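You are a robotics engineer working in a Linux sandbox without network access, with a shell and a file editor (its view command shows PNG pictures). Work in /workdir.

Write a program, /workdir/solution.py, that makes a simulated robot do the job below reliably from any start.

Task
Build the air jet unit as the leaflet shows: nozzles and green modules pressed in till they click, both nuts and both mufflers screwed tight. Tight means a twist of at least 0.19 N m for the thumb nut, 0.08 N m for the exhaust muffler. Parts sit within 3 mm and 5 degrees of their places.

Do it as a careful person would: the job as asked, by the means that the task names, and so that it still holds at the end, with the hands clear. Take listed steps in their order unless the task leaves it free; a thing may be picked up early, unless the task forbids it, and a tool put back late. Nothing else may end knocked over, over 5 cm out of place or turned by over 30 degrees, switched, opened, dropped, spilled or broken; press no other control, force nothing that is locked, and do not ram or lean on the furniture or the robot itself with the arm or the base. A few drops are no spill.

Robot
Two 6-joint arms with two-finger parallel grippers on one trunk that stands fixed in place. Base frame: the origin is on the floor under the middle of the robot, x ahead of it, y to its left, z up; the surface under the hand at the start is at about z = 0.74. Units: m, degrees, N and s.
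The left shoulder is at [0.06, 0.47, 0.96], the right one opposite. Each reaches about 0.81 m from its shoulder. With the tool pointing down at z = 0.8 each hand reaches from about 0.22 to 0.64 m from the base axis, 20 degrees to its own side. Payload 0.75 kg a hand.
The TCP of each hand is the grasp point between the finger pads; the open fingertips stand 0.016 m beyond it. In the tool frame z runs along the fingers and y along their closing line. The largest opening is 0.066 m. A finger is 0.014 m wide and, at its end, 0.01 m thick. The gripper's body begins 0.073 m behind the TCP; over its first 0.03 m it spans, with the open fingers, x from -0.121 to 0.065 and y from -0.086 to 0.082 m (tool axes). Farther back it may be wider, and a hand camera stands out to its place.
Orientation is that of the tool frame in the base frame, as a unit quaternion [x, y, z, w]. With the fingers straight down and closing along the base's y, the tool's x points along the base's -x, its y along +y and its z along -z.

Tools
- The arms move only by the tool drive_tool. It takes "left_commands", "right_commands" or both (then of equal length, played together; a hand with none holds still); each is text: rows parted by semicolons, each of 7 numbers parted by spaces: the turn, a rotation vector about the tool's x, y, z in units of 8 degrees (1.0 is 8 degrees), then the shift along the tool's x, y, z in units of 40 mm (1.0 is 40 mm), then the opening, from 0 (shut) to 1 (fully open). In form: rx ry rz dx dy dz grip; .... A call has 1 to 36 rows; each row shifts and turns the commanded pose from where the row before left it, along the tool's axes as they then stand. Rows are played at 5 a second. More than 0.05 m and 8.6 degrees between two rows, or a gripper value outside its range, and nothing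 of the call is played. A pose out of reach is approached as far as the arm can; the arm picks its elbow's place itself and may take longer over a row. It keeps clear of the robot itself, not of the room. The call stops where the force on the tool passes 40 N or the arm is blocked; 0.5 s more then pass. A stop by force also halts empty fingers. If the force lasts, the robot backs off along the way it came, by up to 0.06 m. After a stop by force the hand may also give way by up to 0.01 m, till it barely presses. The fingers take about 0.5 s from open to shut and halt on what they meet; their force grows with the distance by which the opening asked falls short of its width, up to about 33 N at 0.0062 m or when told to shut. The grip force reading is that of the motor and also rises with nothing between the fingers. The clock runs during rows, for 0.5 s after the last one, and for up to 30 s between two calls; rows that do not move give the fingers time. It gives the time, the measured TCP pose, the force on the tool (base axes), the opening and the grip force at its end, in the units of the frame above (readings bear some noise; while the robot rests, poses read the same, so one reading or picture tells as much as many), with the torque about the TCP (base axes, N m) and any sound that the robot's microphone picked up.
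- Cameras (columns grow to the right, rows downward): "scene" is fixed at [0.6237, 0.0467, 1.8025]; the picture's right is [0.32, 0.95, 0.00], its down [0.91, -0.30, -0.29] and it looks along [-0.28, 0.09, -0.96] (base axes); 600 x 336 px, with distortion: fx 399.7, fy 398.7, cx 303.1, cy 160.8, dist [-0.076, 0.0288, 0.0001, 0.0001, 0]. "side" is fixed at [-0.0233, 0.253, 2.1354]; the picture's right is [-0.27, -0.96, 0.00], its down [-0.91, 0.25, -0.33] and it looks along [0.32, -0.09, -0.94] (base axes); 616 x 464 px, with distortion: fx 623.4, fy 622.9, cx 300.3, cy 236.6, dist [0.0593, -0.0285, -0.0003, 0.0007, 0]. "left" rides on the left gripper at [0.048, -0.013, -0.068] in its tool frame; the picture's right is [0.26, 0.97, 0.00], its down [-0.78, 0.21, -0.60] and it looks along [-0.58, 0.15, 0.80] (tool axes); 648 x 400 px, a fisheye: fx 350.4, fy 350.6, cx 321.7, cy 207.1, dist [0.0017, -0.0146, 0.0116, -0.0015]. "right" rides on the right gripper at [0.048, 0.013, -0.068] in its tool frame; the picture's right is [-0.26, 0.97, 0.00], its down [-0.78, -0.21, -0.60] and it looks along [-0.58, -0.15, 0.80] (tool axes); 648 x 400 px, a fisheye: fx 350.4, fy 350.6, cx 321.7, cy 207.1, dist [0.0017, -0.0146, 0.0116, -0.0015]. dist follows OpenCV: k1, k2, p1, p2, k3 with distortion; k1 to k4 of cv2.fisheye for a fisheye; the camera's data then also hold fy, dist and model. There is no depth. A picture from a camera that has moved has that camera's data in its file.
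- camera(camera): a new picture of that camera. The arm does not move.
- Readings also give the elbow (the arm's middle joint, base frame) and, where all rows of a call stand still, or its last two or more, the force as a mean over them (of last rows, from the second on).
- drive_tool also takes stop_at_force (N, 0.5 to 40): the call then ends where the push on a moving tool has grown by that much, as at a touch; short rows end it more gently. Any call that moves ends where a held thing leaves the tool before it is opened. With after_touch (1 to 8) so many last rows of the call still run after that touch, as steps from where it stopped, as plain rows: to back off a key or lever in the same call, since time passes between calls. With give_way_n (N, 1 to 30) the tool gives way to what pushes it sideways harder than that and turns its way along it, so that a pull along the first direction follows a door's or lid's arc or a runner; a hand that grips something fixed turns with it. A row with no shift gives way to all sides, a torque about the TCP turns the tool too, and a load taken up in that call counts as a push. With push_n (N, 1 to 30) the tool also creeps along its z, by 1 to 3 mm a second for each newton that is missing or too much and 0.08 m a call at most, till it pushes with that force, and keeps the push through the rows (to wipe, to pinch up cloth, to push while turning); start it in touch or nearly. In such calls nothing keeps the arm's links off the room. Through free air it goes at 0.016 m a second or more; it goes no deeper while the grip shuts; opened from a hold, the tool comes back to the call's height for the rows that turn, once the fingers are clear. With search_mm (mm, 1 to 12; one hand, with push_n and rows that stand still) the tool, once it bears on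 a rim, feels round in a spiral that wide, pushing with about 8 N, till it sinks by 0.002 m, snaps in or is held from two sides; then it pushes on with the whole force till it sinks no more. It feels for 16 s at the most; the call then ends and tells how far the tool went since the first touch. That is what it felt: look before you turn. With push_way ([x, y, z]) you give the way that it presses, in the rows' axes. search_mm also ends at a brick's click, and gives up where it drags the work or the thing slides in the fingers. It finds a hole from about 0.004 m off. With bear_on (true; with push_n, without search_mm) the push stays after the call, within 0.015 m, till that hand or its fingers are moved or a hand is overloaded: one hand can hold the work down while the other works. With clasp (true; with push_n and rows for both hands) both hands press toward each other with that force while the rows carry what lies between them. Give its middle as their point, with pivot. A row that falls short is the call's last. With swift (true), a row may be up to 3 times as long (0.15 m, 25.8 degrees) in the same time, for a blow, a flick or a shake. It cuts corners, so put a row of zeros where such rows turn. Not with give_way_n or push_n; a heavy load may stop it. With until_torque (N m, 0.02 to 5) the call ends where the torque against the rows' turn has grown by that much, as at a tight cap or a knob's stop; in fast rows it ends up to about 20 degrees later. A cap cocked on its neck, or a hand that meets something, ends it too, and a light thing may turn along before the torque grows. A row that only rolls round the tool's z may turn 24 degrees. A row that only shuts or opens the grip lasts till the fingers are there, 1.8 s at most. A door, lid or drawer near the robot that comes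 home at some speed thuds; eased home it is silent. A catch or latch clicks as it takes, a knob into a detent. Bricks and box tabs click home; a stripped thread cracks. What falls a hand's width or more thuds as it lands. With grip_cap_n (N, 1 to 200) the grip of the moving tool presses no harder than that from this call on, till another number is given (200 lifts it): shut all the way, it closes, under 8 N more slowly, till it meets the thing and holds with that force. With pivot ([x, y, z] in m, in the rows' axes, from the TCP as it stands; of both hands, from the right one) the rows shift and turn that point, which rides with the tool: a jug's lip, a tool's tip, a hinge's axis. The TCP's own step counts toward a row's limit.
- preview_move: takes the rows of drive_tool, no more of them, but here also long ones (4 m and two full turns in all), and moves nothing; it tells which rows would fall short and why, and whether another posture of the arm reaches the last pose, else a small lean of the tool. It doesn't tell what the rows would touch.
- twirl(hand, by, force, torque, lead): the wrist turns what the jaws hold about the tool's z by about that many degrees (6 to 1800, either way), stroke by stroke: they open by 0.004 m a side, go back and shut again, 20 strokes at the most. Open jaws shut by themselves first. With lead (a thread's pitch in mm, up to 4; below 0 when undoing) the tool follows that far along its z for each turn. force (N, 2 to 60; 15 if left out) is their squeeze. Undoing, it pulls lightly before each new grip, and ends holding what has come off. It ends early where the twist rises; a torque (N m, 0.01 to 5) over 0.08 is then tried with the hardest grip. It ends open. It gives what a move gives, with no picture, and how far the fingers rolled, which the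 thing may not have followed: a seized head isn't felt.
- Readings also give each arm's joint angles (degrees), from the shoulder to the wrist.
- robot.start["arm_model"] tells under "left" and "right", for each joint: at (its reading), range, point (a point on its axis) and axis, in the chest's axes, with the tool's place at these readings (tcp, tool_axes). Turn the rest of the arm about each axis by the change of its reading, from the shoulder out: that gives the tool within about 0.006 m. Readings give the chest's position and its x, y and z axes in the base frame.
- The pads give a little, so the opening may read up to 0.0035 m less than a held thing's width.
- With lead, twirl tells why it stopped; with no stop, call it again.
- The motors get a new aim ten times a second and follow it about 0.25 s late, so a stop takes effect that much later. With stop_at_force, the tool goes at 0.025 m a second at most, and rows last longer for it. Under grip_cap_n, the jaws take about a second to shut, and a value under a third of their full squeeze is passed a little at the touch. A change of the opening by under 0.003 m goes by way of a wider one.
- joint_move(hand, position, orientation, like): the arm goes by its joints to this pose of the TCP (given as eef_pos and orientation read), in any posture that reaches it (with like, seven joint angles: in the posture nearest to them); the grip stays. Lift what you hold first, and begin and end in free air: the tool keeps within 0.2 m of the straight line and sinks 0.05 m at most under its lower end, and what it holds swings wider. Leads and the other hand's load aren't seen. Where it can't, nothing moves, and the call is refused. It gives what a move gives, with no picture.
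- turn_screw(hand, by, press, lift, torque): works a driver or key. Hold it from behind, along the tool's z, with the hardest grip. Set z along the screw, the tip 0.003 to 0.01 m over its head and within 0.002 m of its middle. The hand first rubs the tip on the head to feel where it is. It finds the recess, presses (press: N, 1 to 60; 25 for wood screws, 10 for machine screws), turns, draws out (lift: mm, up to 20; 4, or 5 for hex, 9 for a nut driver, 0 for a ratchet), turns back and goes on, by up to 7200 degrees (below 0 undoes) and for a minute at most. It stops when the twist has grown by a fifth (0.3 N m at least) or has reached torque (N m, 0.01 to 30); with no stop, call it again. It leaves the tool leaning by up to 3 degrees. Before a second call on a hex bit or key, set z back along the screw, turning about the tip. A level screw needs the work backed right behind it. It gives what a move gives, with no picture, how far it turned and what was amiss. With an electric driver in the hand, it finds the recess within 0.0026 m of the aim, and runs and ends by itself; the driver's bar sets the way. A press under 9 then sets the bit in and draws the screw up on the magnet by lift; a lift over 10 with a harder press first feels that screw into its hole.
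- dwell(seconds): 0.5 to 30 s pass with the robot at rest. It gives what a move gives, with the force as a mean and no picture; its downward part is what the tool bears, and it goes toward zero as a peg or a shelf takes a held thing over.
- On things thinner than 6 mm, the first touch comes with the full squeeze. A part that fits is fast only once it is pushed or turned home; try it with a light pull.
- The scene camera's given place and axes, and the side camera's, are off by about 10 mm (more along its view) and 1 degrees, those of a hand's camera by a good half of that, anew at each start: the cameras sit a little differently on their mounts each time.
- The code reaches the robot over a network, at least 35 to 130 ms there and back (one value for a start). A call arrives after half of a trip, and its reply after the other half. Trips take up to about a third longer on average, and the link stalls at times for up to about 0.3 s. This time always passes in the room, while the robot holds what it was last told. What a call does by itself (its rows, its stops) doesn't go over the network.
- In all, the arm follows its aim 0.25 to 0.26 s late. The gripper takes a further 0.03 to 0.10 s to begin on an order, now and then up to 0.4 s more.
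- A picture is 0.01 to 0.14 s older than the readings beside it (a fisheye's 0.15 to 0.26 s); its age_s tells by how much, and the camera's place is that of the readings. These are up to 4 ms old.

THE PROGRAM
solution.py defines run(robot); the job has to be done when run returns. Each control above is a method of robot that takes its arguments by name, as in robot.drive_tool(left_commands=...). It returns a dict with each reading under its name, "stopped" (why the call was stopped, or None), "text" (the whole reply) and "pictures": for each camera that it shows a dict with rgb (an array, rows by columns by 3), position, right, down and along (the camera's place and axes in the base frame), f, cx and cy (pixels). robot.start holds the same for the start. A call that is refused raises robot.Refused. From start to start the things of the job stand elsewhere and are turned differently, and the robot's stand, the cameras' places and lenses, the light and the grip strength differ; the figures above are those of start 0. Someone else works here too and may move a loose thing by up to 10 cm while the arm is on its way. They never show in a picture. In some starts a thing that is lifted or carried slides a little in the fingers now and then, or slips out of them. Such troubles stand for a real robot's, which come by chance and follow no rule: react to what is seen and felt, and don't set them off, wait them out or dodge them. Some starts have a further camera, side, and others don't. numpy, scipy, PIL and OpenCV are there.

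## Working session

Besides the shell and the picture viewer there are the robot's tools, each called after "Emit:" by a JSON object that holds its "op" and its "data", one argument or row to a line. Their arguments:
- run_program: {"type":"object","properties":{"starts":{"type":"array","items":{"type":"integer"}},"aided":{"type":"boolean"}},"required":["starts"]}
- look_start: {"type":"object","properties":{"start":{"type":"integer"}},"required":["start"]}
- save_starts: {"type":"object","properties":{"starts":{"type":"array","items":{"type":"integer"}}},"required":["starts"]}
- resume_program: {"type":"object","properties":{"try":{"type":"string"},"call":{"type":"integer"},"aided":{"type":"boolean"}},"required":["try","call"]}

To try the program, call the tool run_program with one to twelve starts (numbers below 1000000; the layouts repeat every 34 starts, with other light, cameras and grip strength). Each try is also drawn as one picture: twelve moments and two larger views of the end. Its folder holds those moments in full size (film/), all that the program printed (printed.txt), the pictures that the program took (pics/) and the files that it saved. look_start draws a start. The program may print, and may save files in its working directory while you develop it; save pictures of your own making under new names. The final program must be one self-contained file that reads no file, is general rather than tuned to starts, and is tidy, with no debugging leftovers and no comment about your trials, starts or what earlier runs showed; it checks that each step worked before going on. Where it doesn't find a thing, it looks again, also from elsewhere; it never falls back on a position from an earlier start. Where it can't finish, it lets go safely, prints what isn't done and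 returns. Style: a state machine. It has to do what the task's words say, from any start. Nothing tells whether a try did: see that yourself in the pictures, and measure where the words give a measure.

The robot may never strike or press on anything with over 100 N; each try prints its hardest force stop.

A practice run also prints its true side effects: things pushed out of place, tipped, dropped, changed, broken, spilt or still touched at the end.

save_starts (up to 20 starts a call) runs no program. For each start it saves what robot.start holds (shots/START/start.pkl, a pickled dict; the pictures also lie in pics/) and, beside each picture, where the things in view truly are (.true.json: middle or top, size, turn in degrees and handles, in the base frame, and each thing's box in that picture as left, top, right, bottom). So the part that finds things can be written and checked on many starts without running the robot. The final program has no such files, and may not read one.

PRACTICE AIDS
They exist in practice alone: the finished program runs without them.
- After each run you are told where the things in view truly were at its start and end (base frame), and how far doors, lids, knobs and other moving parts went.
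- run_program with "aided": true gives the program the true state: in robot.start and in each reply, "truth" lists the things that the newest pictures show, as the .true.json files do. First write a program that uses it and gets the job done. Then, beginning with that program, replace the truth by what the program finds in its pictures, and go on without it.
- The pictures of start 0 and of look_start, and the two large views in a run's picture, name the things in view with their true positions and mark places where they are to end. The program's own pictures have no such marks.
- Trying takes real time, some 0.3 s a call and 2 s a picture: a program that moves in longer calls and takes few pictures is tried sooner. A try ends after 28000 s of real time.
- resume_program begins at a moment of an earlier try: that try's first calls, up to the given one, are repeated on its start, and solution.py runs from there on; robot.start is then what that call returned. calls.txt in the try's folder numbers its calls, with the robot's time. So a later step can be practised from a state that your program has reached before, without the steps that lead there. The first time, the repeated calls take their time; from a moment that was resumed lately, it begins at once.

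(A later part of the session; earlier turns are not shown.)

```bash
cd /workdir && cat build.py && cat src/head.txt src/_dev.py src/a_geom.py src/c_kin.py src/d_hand.py src/e_parts.py
```

```text
"""Concatenates src/ into solution.py; without --final the lines marked DEV stay in."""
import sys,glob,re
final='--final' in sys.argv
out=[]
head=open('/workdir/src/head.txt').read()
for f in sorted(glob.glob('/workdir/src/[a-z]_*.py')):
    lines=[l for l in open(f).read().split('\n') if not re.match(r'from [a-z]?_\w+ import \*',l)]
    if final: lines=[l for l in lines if not l.endswith('# DEV')]
    out.append('\n'.join(lines).strip('\n'))
text=head+('' if final else open('/workdir/src/_dev.py').read()+'\n')+'\n\n\n'.join(out)+'\n'
extra=[a for a in sys.argv[1:] if a.endswith('.py')]
for e in extra: text+='\n\n'+open(e).read()
open('/workdir/solution.py','w').write(text)
compile(text,'solution.py','exec');print(len(text.split('\n')),'lines')
"""Builds the air jet unit: nozzles, valves, clamp bar, thumb nuts, driver modules, mufflers.

The parts are found by their colours and placed by laying their known shapes on the hand cameras' pictures.
The same fits tell the arms' joint errors. A part that the seating hand can't reach is passed on by way of the table.
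"""
import pickle, time, os
import numpy as np, cv2
DATA = []
np.set_printoptions(suppress=True, linewidth=200)
LOG = {}
def log(*a):
    if 'f' not in LOG: LOG['f'] = open('log.txt', 'w')
    print(*[np.round(x, 2) if isinstance(x, (np.ndarray, float, np.floating)) else x for x in a], file=LOG['f'], flush=True)
def say(*a):
    log(*a); print(*[np.round(x, 2) if isinstance(x, (np.ndarray, float, np.floating)) else x for x in a], flush=True)
def extra(reply):
    return ' | '.join(l for l in reply['text'].split('\n') if l and not l.startswith(('left_', 'right_', 'chest', 't:', 'left joints', 'right joints', 'truth')))
COUNT = [0]
def overlay(picture, tag, scale=1.0):
    im = np.clip(picture.rgb[..., ::-1] * 255, 0, 255).astype(np.uint8)
    if scale != 1: im = cv2.resize(im, None, fx=scale, fy=scale, interpolation=cv2.INTER_CUBIC)
    im = np.ascontiguousarray(im)
    for pixels, good in picture.marks:
        for u, k in zip(pixels, good):
            cv2.circle(im, tuple(int(v) for v in ((u + .5) * scale - .5) * 16), 12, (0, 255, 0) if k else (255, 0, 255), -1, cv2.LINE_AA, 4)
    if tag: cv2.imwrite('o%03d_%s.jpg' % (getattr(picture, 'number', 0), tag), im, [1, 85])
    return im
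class Spy:
    """Counts calls and keeps what is needed to look at the pictures offline."""
    def __init__(s, robot): s.r, s.start, s.n, s.t, s.truth = robot, robot.start, 0, 0, None
    def __getattr__(s, name):
        f = getattr(s.r, name)
        def call(**k):
            r = f(**k); s.n += 1; s.t = r.get('t', s.t); s.truth = r.get('truth', s.truth)
            if 'heard' in r['text']: log('      [%d]' % s.n, [l for l in r['text'].split('\n') if 'heard' in l])
            return r
        return call
SHOTS = []
def shot(arm, picture):
    if SHOTS: overlay(SHOTS.pop(), 'p')
    COUNT[0] += 1; picture.number = COUNT[0]; SHOTS.append(picture)
    log('   pic', picture.number, 'call', arm.robot.n if hasattr(arm.robot, 'n') else 0, arm.name)
def dump(job):
    b = job.bench
    pickle.dump(dict(overview=b.overview.__dict__, error=b.overview_error, known=b.known, things=[(t.kind.name, t.at()) for t in b.things]), open('bench.pkl', 'wb'))
from _dev import *  # DEV
import math
from collections import namedtuple

import cv2
import numpy as np
from scipy.spatial.transform import Rotation

MM = 1e-3
DEG = math.pi / 180
UP = np.array([0.0, 0.0, 1.0])


# ------------------------------------------------------------------ poses

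def pose(at=(0, 0, 0), turn=None):
    """A 4 x 4 pose from a place and a rotation matrix."""
    T = np.eye(4)
    T[:3, 3] = at
    if turn is not None:
        T[:3, :3] = turn
    return T


def spin(vector):
    return cv2.Rodrigues(np.asarray(vector, float))[0]


def spin_vector(R):
    return Rotation.from_matrix(R[:3, :3]).as_rotvec()


def flat(x=0.0, y=0.0, z=0.0, yaw=0.0):
    return pose((x, y, z), spin(UP * yaw))


def inv(T):
    return pose(-T[:3, :3].T @ T[:3, 3], T[:3, :3].T)


def apply(T, points):
    return np.asarray(points, float) @ T[:3, :3].T + T[:3, 3]


def nudge(step):
    """The pose of a small step: three shifts, then a rotation vector."""
    return pose(step[:3], spin(step[3:]))


def step_of(T):
    return np.r_[T[:3, 3], spin_vector(T)]


def shifted(T, by):
    return pose(by) @ T


def yaw_of(T):
    return math.atan2(T[1, 0] - T[0, 1], T[0, 0] + T[1, 1])


def lean_of(T):
    return math.acos(np.clip(T[2, 2], -1, 1))


def wrap(angle, period=2 * math.pi):
    return (angle + period / 2) % period - period / 2


def unit(v):
    return v / (np.linalg.norm(v, axis=-1, keepdims=True) + 1e-12)


def norm(v):
    return float(np.linalg.norm(v))


# ----------------------------------------------------------------- solids

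class Solid:
    """A convex solid spanned between two polygons, with points along its edges."""

    def __init__(self, low, high, paint, traced=True):
        low, high = np.array(low, float), np.array(high, float)
        n = len(low)
        nxt = np.roll(np.arange(n), -1)
        self.paint, self.traced = paint, traced
        self.corners = np.vstack([low, high])
        self.middle = self.corners.mean(0)
        self.radius = np.linalg.norm(self.corners - self.middle, axis=1).max()
        caps = [np.cross(ring - ring.mean(0), ring[nxt] - ring.mean(0)).sum(0) for ring in (low, high)]
        normals = unit(1e6 * np.vstack([np.cross(high[nxt] - low, high - low[nxt]), caps]))
        on_face = np.vstack([(low + high + low[nxt] + high[nxt]) / 4, low.mean(0), high.mean(0)])
        normals *= np.sign(((on_face - self.middle) * normals).sum(1))[:, None]
        self.normals, self.offsets = normals, (on_face * normals).sum(1)
        edges = []
        for i, j in enumerate(nxt):
            edges += [(low[i], low[j], i, n), (high[i], high[j], i, n + 1), (low[j], high[j], i, j)]
        points, ways, faces = [], [], []
        for a, b, face, other in edges:
            length = norm(b - a)
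            if length > 0.2 * MM:
                count = math.ceil(length / (1.2 * MM))
                points += [a + (b - a) * (k + 0.5) / count for k in range(count)]
                ways += [(b - a) / length] * count
                faces += [(face, other)] * count
        self.points, self.ways, self.faces = np.array(points), np.array(ways), np.array(faces)

    def outline(self, eye):
        """Points of the silhouette seen from eye, with their tangents and outward directions."""
        facing = self.normals @ eye > self.offsets
        keep = facing[self.faces[:, 0]] != facing[self.faces[:, 1]]
        return self.points[keep], self.ways[keep], self.normals[self.faces[keep]].sum(1)

    def hit(self, eye, rays):
        """How far each ray runs till it enters the solid; inf where it misses."""
        depth = np.full(len(rays), np.inf)
        to = self.middle - eye
        near = np.flatnonzero(to @ to - (rays @ to) ** 2 < self.radius ** 2)
        if len(near):
            slope = rays[near] @ self.normals.T
            t = (self.offsets - self.normals @ eye) / np.where(np.abs(slope) < 1e-12, 1e-12, slope)
            enter = np.where(slope < 0, t, -np.inf).max(1)
            leave = np.where(slope >= 0, t, np.inf).min(1)
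            depth[near] = np.where((enter < leave) & (enter > 0), enter, np.inf)
        return depth

    def distance(self, points):
        """A lower bound of each point's distance from the solid, below zero inside."""
        return (points @ self.normals.T - self.offsets).max(1)


def box(x, y, z0, z1, size_x, size_y, paint, traced=True):
    """A box, given in millimetres."""
    ring = np.array([[-1, -1], [1, -1], [1, 1], [-1, 1]]) * [size_x / 2, size_y / 2] + [x, y]
    return Solid(np.c_[ring, [z0] * 4] * MM, np.c_[ring, [z1] * 4] * MM, paint, traced)


def rod(x, y, z0, z1, across, paint, top=None, traced=True):
    """An upright cylinder, or a cone where the top's diameter is given, in millimetres."""
    angles = np.arange(20) * math.pi / 10
    ring = np.c_[np.cos(angles), np.sin(angles)] * 0.504
    return Solid(np.c_[ring * across + [x, y], [z0] * 20] * MM,
                 np.c_[ring * (top or across) + [x, y], [z1] * 20] * MM, paint, traced)


def dot(x, y, z, across, paint, traced=True):
    return rod(x, y, z, z + 0.05, across, paint, traced=traced)
from b_vision import *


# ------------------------------------------------------------- kinematics

SIDES = {"left": 1, "right": -1}
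UPPER_ARM = np.array([0.0595, 0.0, 0.3])
FOREARM, WRIST_TO_TCP = 0.3, 0.1997
LONGEST = 0.601
TOOL_DOWN = np.diag([-1.0, 1.0, -1.0])
FLANGE = np.array([[0.0, 0.0, 1.0], [0.0, 1.0, 0.0], [-1.0, 0.0, 0.0]])


def about(axis, angle):
    return spin(np.eye(3)[axis] * angle)


def forward(shoulder, q):
    """The tool's pose for six joint angles, each counted right-handed along the arm."""
    R = about(2, q[0]) @ about(1, q[1])
    elbow = shoulder + R @ UPPER_ARM
    R = R @ about(1, q[2])
    wrist = elbow + R[:, 0] * FOREARM
    R = R @ about(0, q[3]) @ about(1, q[4]) @ about(0, q[5]) @ FLANGE
    return pose(wrist + R[:, 2] * WRIST_TO_TCP, R)


def wrist_of(T):
    return T[..., :3, 3] - T[..., :3, 2] * WRIST_TO_TCP


def span_of(shoulder, T):
    """The wrist's distance from the shoulder."""
    return np.linalg.norm(wrist_of(T) - shoulder, axis=-1)


def inverse(shoulder, T):
    """The elbow-up joint angles for a tool pose, or for an array of them."""
    x, y, z = np.moveaxis(wrist_of(T) - shoulder, -1, 0)
    span, upper, crank = span_of(shoulder, T), norm(UPPER_ARM), math.atan2(UPPER_ARM[2], UPPER_ARM[0])
    lift = np.arccos(np.clip((upper ** 2 + span ** 2 - FOREARM ** 2) / (2 * upper * span), -1, 1))
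    bend = np.arccos(np.clip((span ** 2 - upper ** 2 - FOREARM ** 2) / (2 * upper * FOREARM), -1, 1))
    q0, q1, q2 = np.arctan2(y, x), crank - lift - np.arctan2(z, np.hypot(x, y)), bend - crank
    c, s, level, down = np.cos(q0), np.sin(q0), np.cos(q1 + q2), np.sin(q1 + q2)
    forearm = np.stack([c * level, s * level, -down, -s, c, 0 * c, c * down, s * down, level], -1)
    W = forearm.reshape(*c.shape, 3, 3) @ T[..., :3, :3] @ FLANGE.T
    return np.stack([q0, q1, q2, np.arctan2(W[..., 1, 0], -W[..., 2, 0]), np.arccos(np.clip(W[..., 0, 0], -1, 1)),
                     np.arctan2(W[..., 0, 1], W[..., 0, 2])], -1)


def within_reach(shoulder, T):
    """The pose, drawn toward the shoulder as far as it has to be."""
    out = wrist_of(T) - shoulder
    spare = math.sqrt(max(LONGEST ** 2 - out[2] ** 2, 0.01)) - norm(out[:2])
    return shifted(T, unit(out * [1, 1, 0]) * min(spare, 0))


def lean_and_roll(shoulder, T):
    """A tool's attitude in the arm's plane: its lean from straight down, and its roll."""
    out = T[:3, 3] - shoulder
    R = about(2, -math.atan2(out[1], out[0])) @ T[:3, :3] @ TOOL_DOWN
    lean = unit(np.cross(UP, R[:, 2])) * lean_of(R)
    return np.r_[lean[:2], yaw_of(spin(-lean) @ R)]


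def glide(shoulder, a, b, share):
    """A pose on the straight way from a to b that turns the wrist clear of its end stop."""
    at = a[:3, 3] + (b[:3, 3] - a[:3, 3]) * share
    x, y, roll = lean_and_roll(shoulder, a) * (1 - share) + lean_and_roll(shoulder, b) * share
    out = at - shoulder
    return pose(at, about(2, math.atan2(out[1], out[0])) @ spin([x, y, 0]) @ about(2, roll) @ TOOL_DOWN)


def row(step, grip):
    return " ".join("%.5f" % v for v in [*step[3:] / (8 * DEG), *step[:3] / 0.04, grip])
from c_kin import *


# ---------------------------------------------------------------- the hand

FULL_OPENING = 0.066
TIP_X, TIP_Z = 4.0, 16.0


def finger_slice(z, width, side, grow=0.0):
    """A finger's cross-section at a height z (mm) in the tool's frame."""
    back = TIP_Z - z
    x, half = TIP_X - 0.091 * back, 5.0 + 0.268 * back + grow
    inner = width / MM / 2 + 0.098 * back - grow
    outer = inner + 1.65 + 0.348 * back + 2 * grow
    rim = half + 0.018 * back
    return np.array([[x + half, inner, z], [x - half, inner, z], [x - rim, outer, z], [x + rim, outer, z]]) * [MM, side * MM, MM]


def finger_tips(width):
    """The fingers' ends, whose outline tells where the camera sits."""
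    tips = [Solid(finger_slice(TIP_Z, width, side), finger_slice(-20, width, side), "finger") for side in (-1, 1)]
    for tip in tips:
        real = tip.faces.max(1) < 5
        tip.points, tip.ways, tip.faces = tip.points[real], tip.ways[real], tip.faces[real]
    return tips


def finger_shades(width):
    """The fingers and their roots, a little oversize: what they may hide from the camera."""
    shades = []
    for side in (-1, 1):
        shades.append(Solid(finger_slice(TIP_Z + 0.5, width, side, 0.3), finger_slice(-60, width, side, 1.0), None))
        shades.append(box(-2, side * (width / MM / 2 + 28), -70, -27, 40, 36, None))
    return shades


def nominal_mount(side):
    along, right = unit(np.array([-0.5767, 0.153 * side, 0.8025])), np.array([0.256 * side, 0.9667, 0])
    right = unit(right - along * (right @ along))
    return pose((0.0477, -0.0126 * side, -0.0681), np.c_[right, np.cross(along, right), along])


def find_mount(mount, shots):
    """The camera's pose on the hand, from pictures of the fingers at several openings."""
    spread, pivot = spread_of(5, 0.3), pose(mount[:3, 3])
    prior = np.linalg.inv(spread)
    views = [(picture, mount, [Body(finger_tips(width), np.eye(4))], (), pivot) for picture, width in shots]
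    guesses = [match(*view, spread, start=[0, 0, z, 0, 0, 0]) for view in views[:3] for z in (-0.008, 0, 0.008)]
    step = max(guesses, key=lambda fit: fit.score * fit.count).step
    for reach in (14, 9, 6, 4, 3, 2.5, 2.5):
        offset, strength, slope = (np.concatenate(part) for part in
                                   zip(*(Outline(*view, step).edges(step, reach) for view in views)))
        weight = np.clip((strength - 0.12) / 0.4, 0, 1) / (1 + (offset / (0.5 * reach)) ** 2) ** 2
        step = step + np.linalg.solve(prior + slope.T @ (slope * weight[:, None]), slope.T @ (weight * offset) - prior @ step)
    return inv(pivot @ nudge(step) @ inv(pivot)) @ mount, float(np.mean((np.abs(offset) < 1) & (strength > 0.2)))
from d_hand import *


# -------------------------------------------------------------- the parts

TABLE = 0.74
PITCHES, ROWS = (-63, -21, 21, 63), (-69, -23, 23, 69)

# A part's frame lies in the middle of its foot; lengths are in millimetres, angles in degrees.
#   turns: after this turn it looks the same (0 if it is round)
#   tips:  how high on it the fingertips reach
#   holds: where it can be gripped: x, y, the tool's turn, the width there, a price
#   rim:   how far above its seat it first meets the manifold
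#   entry: how far above its seat it is safely in the mouth
#   twist: the torque that counts as tight (N m)
Kind = namedtuple("Kind", "name solids turns tips holds rim entry fastening twist", defaults=[None] * 6)

NOZZLE = Kind("nozzle", [rod(0, 0, 0, 10, 8, "orange"), rod(0, 0, 10, 26, 14, "orange"),
                         rod(0, 0, 26, 39, 14, "orange", top=6.2), dot(0, 0, 39, 3, "dark")],
              0, 14, [(0, 0, 0, 14, 0)], 9, 0, "click")
VALVE = Kind("valve", [box(0, 11.8, 0, 23.1, 23.8, 36, "blue"), box(0, -18, 0, 31.8, 23.1, 23.6, "dark"),
                       dot(0, -18.2, 33.4, 6.1, "red")],
             360, 8, [(0, 8, 90, 24, 0), (0, 8, -90, 24, 0), (0, 0, 0, 60, 1.5), (0, 0, 180, 60, 1.5)], 6, 1, "rest")
BAR = Kind("bar", [box(0, 0, 0, 10, 235.6, 17.9, "red"), dot(-105, 0, 10, 7.3, "dark"), dot(105, 0, 10, 7.3, "dark")],
           180, 4, [(x, 0, 0, 18, (x / 40) ** 2) for x in (0, -42, 42)], 22, 6, "rest")
NUT = Kind("nut", [rod(0, 0, 0, 6, 14, "brass"), rod(0, 0, 6, 16, 25.3, "brass"), dot(0, 0, 16, 7, "dark")],
           0, 5, [(0, 0, 0, 26, 0)], 12, 6.4, "thread", 0.19)
MODULE = Kind("module", [box(0, 0, 0, 8, 12, 20, None, traced=False), box(0, 0, 8, 35.3, 19.1, 27.2, "green"),
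                         dot(0, 0, 36, 3.6, "brass")],
              180, 17, [(0, 0, 90, 20, 0), (0, 0, 0, 28, 0)], 7.3, 0, "click")
MUFFLER = Kind("muffler", [rod(0, 0, 0, 7, 9.6, None, traced=False), rod(0, 0, 7, 11.6, 17.8, "dark"),
                           rod(0, 0, 11.6, 35, 17, "white"), rod(0, 0, 35, 37, 17, "white", top=14)],
               0, 17, [(0, 0, 0, 17, 0)], 7, 3.3, "thread", 0.08)

MANIFOLD = Kind("manifold", [
    box(0, 0, 0, 22, 270, 150, "grey", traced=False), box(0, -53, 22, 30.2, 164, 34, "dark"),
    *(rod(x, 62, 22, 31, 14.6, "brass") for x in PITCHES), *(rod(x, 62, 31, 32.9, 13.8, "dark") for x in PITCHES),
    *(rod(x, -45, 22, 29.2, 17.6, "brass") for x in (-116, 116)), *(dot(x, -45, 29.2, 10.4, "dark") for x in (-116, 116)),
    *(dot(x, 18, 22.1, 8.8, "dark") for x in PITCHES), *(dot(x, 18, 22.2, 6.1, "grey") for x in PITCHES),
    *(rod(x, 18, 22, 67, 6, None, traced=False) for x in (-105, 105))], 360)
TRAY = Kind("tray", [
    box(-5, 0, 0, 13.9, 150, 180, "grey", traced=False), *(dot(50, y, 13.9, 10.6, "dark") for y in (-46, 46)),
    *(dot(0, y, 13.9, 9.2, "dark") for y in ROWS), *(box(-55, y, 13.9, 13.95, 21.4, 13.4, "dark") for y in ROWS)], 360)


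def spot(x, y, z, yaw=0):
    return flat(x * MM, y * MM, z * MM, yaw * DEG)


# Where the parts stand in the tray, and where they are to end on the manifold, in the leaflet's order.
TRAY_SEATS = [*((NOZZLE, spot(0, y, 4)) for y in ROWS), *((MODULE, spot(-55, y, 6, 90)) for y in ROWS),
              *((MUFFLER, spot(50, y, 7)) for y in (-46, 46))]
UNIT_SEATS = [*((NOZZLE, spot(x, 62, 24)) for x in PITCHES), *((VALVE, spot(x, 6, 22)) for x in PITCHES),
              (BAR, spot(0, 18, 45.3)), *((NUT, spot(x, 18, 55.1)) for x in (-105, 105)),
              *((MODULE, spot(x, -53, 22.9)) for x in PITCHES), *((MUFFLER, spot(x, -45, 22.3)) for x in (-116, 116))]
# Flat corners of the manifold where a small part can stand while it changes hands.
UNIT_LEDGES = [spot(x, y, 22) for x in (-118, -100, 100, 118) for y in (56, -15)]
```

```bash
cd /workdir && cat src/f_world.py src/g_arm.py src/h_sight.py src/i_find.py
```

```text
from e_parts import *


# ------------------------------------------------------ what is known of the bench

class Setback(Exception):
    """A step did not go as planned."""


class Belief:
    """A Kalman filter over the arms' joint errors and the places of the things."""

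    def __init__(self):
        self.mean, self.spread = np.zeros(0), np.zeros((0, 0))

    def add(self, sigma):
        index = np.arange(len(sigma)) + len(self.mean)
        self.mean, self.spread = np.pad(self.mean, (0, len(sigma))), np.pad(self.spread, (0, len(sigma)))
        self.loosen(index, sigma)
        return index

    def loosen(self, index, sigma):
        self.spread[index, index] += np.square(sigma)

    def doubt(self, index, sigma, keep=0.0):
        """Forgets all but a share of the certainty about some states."""
        self.spread[index] *= keep
        self.spread[:, index] *= keep
        self.loosen(index, np.multiply(sigma, math.sqrt(1 - keep ** 2)))

    def fade(self, index, sigma, keep):
        self.mean[index] *= keep
        self.doubt(index, sigma, keep)

    def forecast(self, measure, index, noise):
        """For a step that is a function of the states at index: its covariance, and the filter's gain."""
        slope = np.zeros((6, len(self.mean)))
        for k in index:
            changed = self.mean.copy()
            changed[k] += 1e-5
            slope[:, k] = measure(changed) * 1e5
        spread = slope @ self.spread @ slope.T + noise
        return spread, self.spread @ slope.T @ np.linalg.inv(spread)

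    def learn(self, spread, gain, fit):
        self.mean = self.mean + gain @ fit.step
        self.spread = self.spread - gain @ (spread - fit.spread) @ gain.T
        self.spread = (self.spread + self.spread.T) / 2


class Part:
    """One of the pieces to be fitted, with its pose on the thing that it belongs to."""

    def __init__(self, kind, at=np.eye(4)):
        self.kind, self.at, self.seated = kind, at, False


class Thing:
    """What rests on the table in one piece: the manifold or the tray with their parts, or a single part."""

    def __init__(self, belief, kind, parts=None):
        self.belief, self.kind, self.index = belief, kind, belief.add(np.zeros(3))
        self.single = parts is None
        self.solids, self.parts = ([], [Part(kind)]) if self.single else (kind.solids, parts)

    def put(self, at, shift, turn):
        """Takes it to be at that pose, give or take so many mm and degrees."""
        self.belief.mean[self.index] = at[0, 3], at[1, 3], yaw_of(at)
        self.belief.doubt(self.index, [shift * MM, shift * MM, turn * DEG])

    def loosen(self, shift, turn):
        self.belief.loosen(self.index, [shift * MM, shift * MM, turn * DEG])

    def at(self, mean=None):
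        x, y, yaw = (self.belief.mean if mean is None else mean)[self.index]
        return flat(x, y, TABLE, yaw)

    def bodies(self, at=None, but=None):
        at = self.at() if at is None else at
        return [Body(self.solids, at)] + [Body(part.kind.solids, at @ part.at) for part in self.parts if part is not but]


def corners_of(bodies):
    return np.vstack([apply(at, solid.corners) for solids, at in bodies for solid in solids])
from f_world import *


# ---------------------------------------------------------------- an arm

JOINT_ERROR = np.array([2.0, 1.5, 1.5, 2.5, 3.0, 3.0]) * DEG
WANDER = np.full(6, 0.12 * DEG)
STILL = np.zeros(6)


def lag(joints, way):
    """How far each joint's command must lead it, against weight and friction, to move it that way."""
    out = (about(1, joints[1]) @ (UPPER_ARM + about(1, joints[2])[:, 0] * FOREARM))[0] - 0.45
    sag = np.array([0.0, -1.03 - 2.74 * out, -0.5, 0.0, -0.05, 0.0])
    friction = np.array([0.27, 0.70 + 1.32 * out, 0.47, 0.19, 0.15, 0.3])
    return (sag + friction * way) * DEG


class Arm:
    """One arm, driven by true poses: it allows for the joints' errors and for their friction."""

    def __init__(self, robot, belief, name):
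        self.robot, self.belief, self.name, self.side = robot, belief, name, SIDES[name]
        start = robot.start
        self.shoulder = np.array(start["chest position"]) + np.array([0.06, 0.47 * self.side, 0]) @ start["chest axes"]
        self.errors, self.wander = belief.add(JOINT_ERROR), belief.add(WANDER)
        self.joints, self.load, self.grip = None, None, 1.0
        self.note(start)
        self.forget_aim()
        self.mount = nominal_mount(self.side)
        self.given_mount = inv(self.read) @ Picture(start["pictures"][name]).given

    def note(self, reply):
        """Takes in the readings of a reply."""
        self.reply = reply
        self.read = pose(reply[self.name + "_eef_pos"], Rotation.from_quat(reply[self.name + "_orientation"]).as_matrix())
        self.width = reply[self.name + "_width"]
        self.twist = -float(np.array(reply[self.name + "_wrist_torque"]) @ self.read[:3, 2])
        self.force = np.array(reply[self.name + "_contact_force"])  # DEV
        joints = inverse(self.shoulder, self.read)
        if self.joints is not None:
            self.belief.fade(self.wander, WANDER, math.exp(-0.05 - norm(joints - self.joints) / (15 * DEG)))
        self.joints = joints
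        return reply

    def offsets(self, mean=None):
        mean = self.belief.mean if mean is None else mean
        return mean[self.errors] + mean[self.wander]

    def tool(self, mean=None):
        """Where the tool truly is."""
        return forward(self.shoulder, self.joints + self.offsets(mean))

    def camera(self, mean=None):
        return self.tool(mean) @ self.mount

    def shoot(self):
        picture = Picture(self.robot.camera(camera=self.name)["pictures"][self.name])
        self.joints = inverse(self.shoulder, picture.given @ inv(self.given_mount))
        shot(self, picture)  # DEV
        return picture

    def drive(self, steps, **options):
        """Plays steps of the commanded pose at the present opening; False if they were cut short."""
        for k in range(0, len(steps), 36):
            rows = ";".join(row(step, self.grip) for step in steps[k:k + 36])
            reply = self.note(self.robot.drive_tool(**{self.name + "_commands": rows}, **options))
            for step in steps[k:k + 36]:
                self.aim = self.aim @ nudge(step)
            log("      J", self.robot.n, self.name[0], len(steps), self.joints / DEG, (inverse(self.shoulder, self.aim) - self.joints) / DEG, self.width / MM)  # DEV
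            cut = bool(reply["stopped"]) or "out of reach" in reply["text"]
            if cut or "push_n" in options:
                log("   STOP", self.name, self.force, extra(reply))  # DEV
                self.forget_aim()
            if self.load and self.width < 4 * MM:
                raise Setback("the %s has left the fingers" % self.load.kind.name)
            if cut:
                return False
        return True

    def forget_aim(self):
        """After a stop the robot holds the pose that it has got to."""
        self.aim, self.unsure = forward(self.shoulder, self.joints + lag(self.joints, 0)), 1.0

    def play(self, course, ways, rest=0, free=True, **options):
        """Drives the joints along a course of angles, each led by what it needs to move its way."""
        aim, steps = self.aim, []
        for joints, way in zip(course, ways):
            end = forward(self.shoulder, joints + lag(joints, way))
            step = step_of(inv(aim) @ end)
            if norm(step[:3]) > 0.049 or norm(step[3:]) > 8.5 * DEG:
                steps.append(step / 2)
                step = step_of(inv(aim @ nudge(step / 2)) @ end)
            aim = end
            steps.append(step)
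        if not self.drive(steps + [STILL] * rest, **options):
            return False
        if free:
            short = (course[-1] - self.joints) * (np.abs(ways[-1]) == 1)
            gain = 0.45 + 0.45 * self.unsure
            self.aim = forward(self.shoulder, inverse(self.shoulder, self.aim) - gain * short)
            self.unsure *= 0.5
        return True

    def go(self, *targets, stride=0.035, **options):
        """Moves the tool in straight lines through true poses."""
        offsets, start, course = self.offsets(), self.tool(), [self.joints]
        for target in targets:
            turn = np.abs(inverse(self.shoulder, target) - inverse(self.shoulder, start))
            count = max(1, math.ceil(norm((target - start)[:3, 3]) / stride),
                        math.ceil(max(norm(spin_vector(inv(start) @ target)), abs(turn[5]) - abs(turn[0])) / (7.5 * DEG)))
            poses = [glide(self.shoulder, start, target, (k + 1) / count) for k in range(count)]
            course += [inverse(self.shoulder, within_reach(self.shoulder, T)) - offsets for T in poses]
            start = target
        ways, way = [], np.zeros(6)
        for move in np.diff(course, axis=0):
            way = np.where(np.abs(move) > 0.05 * DEG, np.sign(move), way)
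            ways.append(way)
        return self.play(course, ways[:1] + ways, **options)

    def move(self, *targets, **options):
        """Goes through free air."""
        if not self.go(*targets, **options):
            raise Setback("the %s hand was stopped on its way" % self.name)

    def miss(self, target, point=(0, 0, 0)):
        """How far a point of the tool, and the tool's attitude, are from a target, in the base frame."""
        tool = self.tool()
        return np.r_[apply(target, point) - apply(tool, point), spin_vector(target @ inv(tool))]

    def settle(self, target, point=(0, 0, 0), within=(0.8, 1.5, 0.7), tries=5):
        """Creeps to a true pose till it misses by less than so many mm sideways, mm upward and degrees of roll.

        The stiff big joints go first; the last millimetres are left to the wrist.
        """
        target = within_reach(self.shoulder, target)
        for k in range(tries + 1):
            miss = self.miss(target, point)
            short = inverse(self.shoulder, target) - self.offsets() - self.joints
            wrist_miss = wrist_of(target) - wrist_of(self.tool())
            coarse = norm(wrist_miss[:2]) > 3 * MM or abs(miss[2]) > within[1] * MM
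            if not coarse and norm(miss[:2]) < within[0] * MM and abs(miss[5]) < within[2] * DEG:
                log("   settled", k, miss[:3] / MM, miss[3:] / DEG)  # DEV
                return True
            if k == tries:
                log("   unsettled", miss[:3] / MM, miss[3:] / DEG)  # DEV
                return False
            if coarse:
                way = np.where(np.abs(short) > 0.08 * DEG, np.sign(short), 0)
            else:
                tool, joints = self.tool(), self.joints + self.offsets()
                turned = [forward(self.shoulder, joints + np.eye(6)[j] * 1e-5) for j in (3, 4, 5)]
                slope = np.array([[*(apply(T, point) - apply(tool, point))[:2], spin_vector(T @ inv(tool))[2]] for T in turned])
                short = np.r_[0, 0, 0, np.linalg.solve(slope.T * 1e5, miss[[0, 1, 5]])]
                way = np.r_[0, 0.6, 0, np.where(np.abs(short[3:]) > 0.05 * DEG, np.sign(short[3:]), 0)]
            if not self.play([self.joints + short], [way]):
                return False

    def set_opening(self, width):
        """The opening, in mm, that the next rows ask for."""
        self.grip = float(np.clip(width * MM / FULL_OPENING, 0, 1))

    def open_to(self, width):
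        self.load = None
        self.set_opening(width)
        self.drive([STILL] * 2)

    def shut_on(self, width, **options):
        """Shuts the fingers; True if they hold something of that width."""
        self.set_opening(0)
        self.drive([STILL], **options)
        log("   shut", self.width / MM, self.reply[self.name + "_finger_force"], self.force)  # DEV
        return width - 4.5 < self.width / MM < width + 2.5

    def load_at(self):
        return self.tool() @ self.load.at

    def shades(self):
        """The bodies on this hand that hide others from its camera."""
        fingers = Body(finger_shades(self.width), self.tool())
        return [fingers, Body(self.load.kind.solids, self.load_at())] if self.load else [fingers]
from g_arm import *


# ------------------------------------------------------------------ seeing

Load = namedtuple("Load", "kind at taken_at")
IN_HAND = spread_of((1.5, 0.4, 1.5), (1, 2, 1))
SLIDES = [np.r_[x * MM, 0, z * MM, 0, turn * DEG, 0] for x, z, turn in
          ((0, 0, 0), (0, 4, 0), (4, 0, 0), (-4, 0, 0), (0, -4, 0), (0, 8, 0), (0, 0, 10), (0, 0, -10))]


def good(fit, least=0.55):
    return fit.score >= least and fit.count >= 15


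def merit(fit):
    return fit.score ** 2 * math.sqrt(fit.count)


def fit_thing(arm, picture, thing, others):
    """Lays a thing on a hand camera's picture: the fit, and what the filter needs to learn from it."""
    camera, at = arm.camera(), thing.at()
    pivot = pose(at[:3, 3] + UP * 0.02)

    def measure(mean):
        return step_of(inv(pivot) @ camera @ inv(arm.camera(mean)) @ thing.at(mean) @ inv(at) @ pivot)

    spread, gain = arm.belief.forecast(measure, [*arm.errors, *arm.wander, *thing.index], spread_of(0.2, 0.15))
    fit = match(picture, camera, thing.bodies(), [*arm.shades(), *others], pivot, spread)
    log("   obs", thing.kind.name, fit.score, fit.count, fit.step[:3] / MM, fit.step[3:] / DEG)  # DEV
    return spread, gain, fit


def observe(arm, picture, thing, others=(), least=0.55):
    """Learns from a picture of a thing; False if it doesn't show the thing there."""
    spread, gain, fit = fit_thing(arm, picture, thing, others)
    if good(fit, least):
        arm.belief.learn(spread, gain, fit)
    return good(fit, least)


def observe_part(arm, picture, kind, at, others, spread):
    """The pose in which a picture shows a part that should be about there, or None."""
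    fit = match(picture, arm.camera(), [Body(kind.solids, at)], [*arm.shades(), *others], at, spread)
    log("   part", kind.name, fit.score, fit.count, fit.step[:3] / MM, fit.step[3:] / DEG)  # DEV
    return at @ nudge(fit.step) if good(fit, 0.5) else None


def observe_load(arm, picture, others):
    """Corrects the held part's place in the fingers, also where it has slid; False if it isn't made out."""
    kind, _, taken_at = arm.load
    tool, fits = arm.tool(), []
    for slide in SLIDES:
        start = nudge(slide) @ taken_at
        fit = match(picture, tool @ arm.mount, [Body(kind.solids, tool @ start)],
                    [Body(finger_shades(arm.width), tool), *others], tool, IN_HAND)
        log("   load", kind.name, fit.score, fit.count, fit.step[:3] / MM, fit.step[3:] / DEG, "" if not fits else "slid")  # DEV
        fits.append((merit(fit) * (0.85 if fits else 1), fit, nudge(fit.step) @ start))
        if good(fits[0][1], 0.7):
            break
    _, fit, at = max(fits, key=lambda entry: entry[0])
    if good(fit):
        slid = step_of(at @ inv(taken_at))
        arm.load = Load(kind, at, at if norm(slid[:3]) > 3 * MM or norm(slid[3:]) > 4 * DEG else taken_at)
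    return good(fit)
from h_sight import *


# ------------------------------------------------------- finding things afresh

CELL = 2 * MM
BENCH_LOW, BENCH_HIGH = np.array([0.10, -0.50]), np.array([0.90, 0.85])
BENCH_SHAPE = tuple(np.rint((BENCH_HIGH - BENCH_LOW) / CELL).astype(int))
HUES = dict(red=(0, 11), orange=(21, 10), brass=(39, 11), green=(138, 25), blue=(-139, 25))


def bench_points(z):
    """The middles of the bench map's cells at that height."""
    cells = np.moveaxis(np.indices(BENCH_SHAPE), 0, -1)
    return np.dstack([BENCH_LOW + cells * CELL, np.full(BENCH_SHAPE, z)])


def cell_of(points):
    """Flat indices into a bench map."""
    i, j = (np.clip(((points[..., k] - BENCH_LOW[k]) / CELL + 0.5).astype(np.int32), 0, BENCH_SHAPE[k] - 1) for k in (0, 1))
    return i * BENCH_SHAPE[1] + j


def disc(radius):
    size = 2 * round(radius / CELL) + 1
    return cv2.getStructuringElement(cv2.MORPH_ELLIPSE, (size, size))


def ramp(value, low, high):
    return np.clip((value - low) / (high - low), 0, 1)


class TopView:
    """A picture laid flat on a level plane, with how much each cell looks like each paint."""

    def __init__(self, picture, camera, z, shades=()):
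        points = bench_points(z)
        local = apply(inv(camera), points)
        pixels = picture.project(local)
        self.seen = picture.inside(pixels, 1) & (camera[2, 3] - z > 0.5 * np.linalg.norm(local, axis=-1)) & (local[..., 2] > 0)
        if shades:
            self.seen[self.seen] = np.isinf(first_hits(shades, camera[:3, 3], unit(points[self.seen] - camera[:3, 3]))[0])
        self.rgb = picture.sample(pixels)
        red, green, blue = np.moveaxis(self.rgb, -1, 0)
        a, b = red - (green + blue) / 2, (green - blue) * 0.866
        self.level = self.rgb.max(-1)
        self.hue, self.colourful = np.arctan2(b, a) / DEG, ramp(np.hypot(a, b) / (self.level + 0.05), 0.17, 0.32)

    def looks(self, paint):
        if paint in HUES:
            hue, width = HUES[paint]
            return self.colourful * np.exp(-(wrap(self.hue - hue, 360) / width) ** 4)
        around = cv2.medianBlur(np.clip(self.level * 200, 1, 255).astype(np.uint8), 45) / 200
        ratio = self.level / around
        return (ramp(ratio, 0.85, 0.6) if paint == "dark" else ramp(ratio, 1.02, 1.15)) * (1 - self.colourful)


def probes_of(bodies):
    """For each paint that shows from above: points just inside its patches, and points around them."""
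    corners = np.vstack([apply(at, solid.corners) for solids, at in bodies for solid in solids])
    low, high = corners.min(0) - 0.014, corners.max(0) + 0.014
    grid = np.stack(np.meshgrid(*(np.arange(low[k], high[k], MM) for k in (0, 1)), [0.0]), -1)[:, :, 0]
    eye = UP * 50
    depth, paints = first_hits(bodies, eye, unit(grid.reshape(-1, 3) - eye))
    probes, heights = {}, []
    for paint in [*HUES, "dark", "white"]:
        patch = (paints == PAINT_INDEX[paint]).reshape(grid.shape[:2]).astype(np.uint8)
        inside, outside = (cv2.distanceTransform(mask, cv2.DIST_L2, 3) for mask in (patch, 1 - patch))
        inner, outer = (inside > 2.5) & (inside < 7), (outside > 7) & (outside < 11)
        if inner.sum() > 30:
            chance = np.random.default_rng(0)
            probes[paint] = (math.sqrt(inner.sum()), chance.permutation(grid[inner])[:48], chance.permutation(grid[outer])[:48])
            heights.append(eye[2] - depth[inner.ravel()])
    return probes, float(np.concatenate(heights).mean())


def sightings(picture, camera, shades, thing, least=0.45):
    """The poses on the table in which a picture may show a thing, the likeliest first."""
    (probes, z), turns = probes_of(thing.bodies(flat(z=TABLE))), thing.kind.turns
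    view = TopView(picture, camera, z - 3 * MM, shades)
    seen = view.seen.ravel()
    looks = {paint: (view.looks(paint) * view.seen).ravel() for paint in probes}
    key = max(probes, key=lambda paint: probes[paint][0] * (1 if paint in HUES else 0.7))
    seeds = np.zeros(BENCH_SHAPE, bool)
    seeds[::2, ::2] = looks[key].reshape(BENCH_SHAPE)[::2, ::2] > 0.6
    seeds = bench_points(0)[seeds]
    inner = probes[key][1]
    anchor = inner[np.linalg.norm(inner - inner.mean(0), axis=1).argmin()]
    size = np.linalg.norm(inner - anchor, axis=1).max()
    found = []
    for yaw in np.arange(0, max(turns, 1), 5 if size > 0.05 else 15) * DEG:
        turn = flat(yaw=yaw)
        at = seeds - apply(turn, anchor)
        at = at[looks[key][cell_of(at[:, None] + apply(turn, inner[:10]))].mean(1) > 0.35]
        score, shown = 0, 0
        for paint, (weight, *rings) in probes.items():
            cells = [cell_of(at[:, None] + apply(turn, ring)) for ring in rings]
            inside, outside = (looks[paint][c].sum(1) / np.maximum(seen[c].sum(1), 8) for c in cells)
            share = seen[cells[0]].mean(1) * weight / sum(p[0] for p in probes.values())
            score, shown = score + share * (inside - outside), shown + share
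        score = score / np.sqrt(np.maximum(shown, 0.1))
        found += [(score[k], *at[k, :2], yaw) for k in np.flatnonzero(score > least)]
    best = []
    for score, x, y, yaw in sorted(found, reverse=True):
        if all(math.hypot(x - u, y - v) > max(size, 0.02) or abs(wrap(yaw - w, max(turns, 1) * DEG)) > 100 * DEG
               for u, v, w in best):
            best.append((x, y, yaw))
            if len(best) < 4: log("   sighted", thing.kind.name, score, x, y, yaw / DEG)  # DEV
    return [flat(x, y, TABLE, yaw) for x, y, yaw in best]


def convex_patch(points):
    """The corners, for OpenCV's fill with shift=4, of the patch that these points span on a bench map."""
    return cv2.convexHull(((points[:, :2] - BENCH_LOW)[:, ::-1] / CELL * 16).astype(np.int32))


def bare_table(view, known):
    """A map of the table: where the things have stood, and on from there as far as it looks plain."""
    level = cv2.GaussianBlur(np.log(view.rgb.mean(-1) + 0.02), (0, 0), 1.2)
    rough = cv2.morphologyEx(level, cv2.MORPH_GRADIENT, disc(0.004))
    plain = (view.seen & (rough < 0.07) & (view.colourful < 0.3) & (view.level > 0.33)).astype(np.uint8)
    sure = np.zeros(BENCH_SHAPE, np.uint8)
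    if len(known):
        cv2.fillConvexPoly(sure, convex_patch(known), 1, shift=4)
    plain = cv2.morphologyEx(plain | sure, cv2.MORPH_OPEN, disc(0.012)) | sure
    regions = cv2.connectedComponents(plain, connectivity=4)[1]
    main = np.bincount(regions[(sure if sure.any() else plain) > 0]).argmax()
    return cv2.morphologyEx((regions == main).astype(np.uint8), cv2.MORPH_CLOSE, disc(0.04))


def airspace_over(table):
    """How far inside the free air each cell lies: over the bare table, or between it and the robot."""
    free = np.maximum.accumulate(table[::-1], axis=0)[::-1] & (bench_points(0)[..., 0] < 0.36) | table
    return (cv2.distanceTransform(free, cv2.DIST_L2, 5) - cv2.distanceTransform(1 - free, cv2.DIST_L2, 5)) * CELL
```

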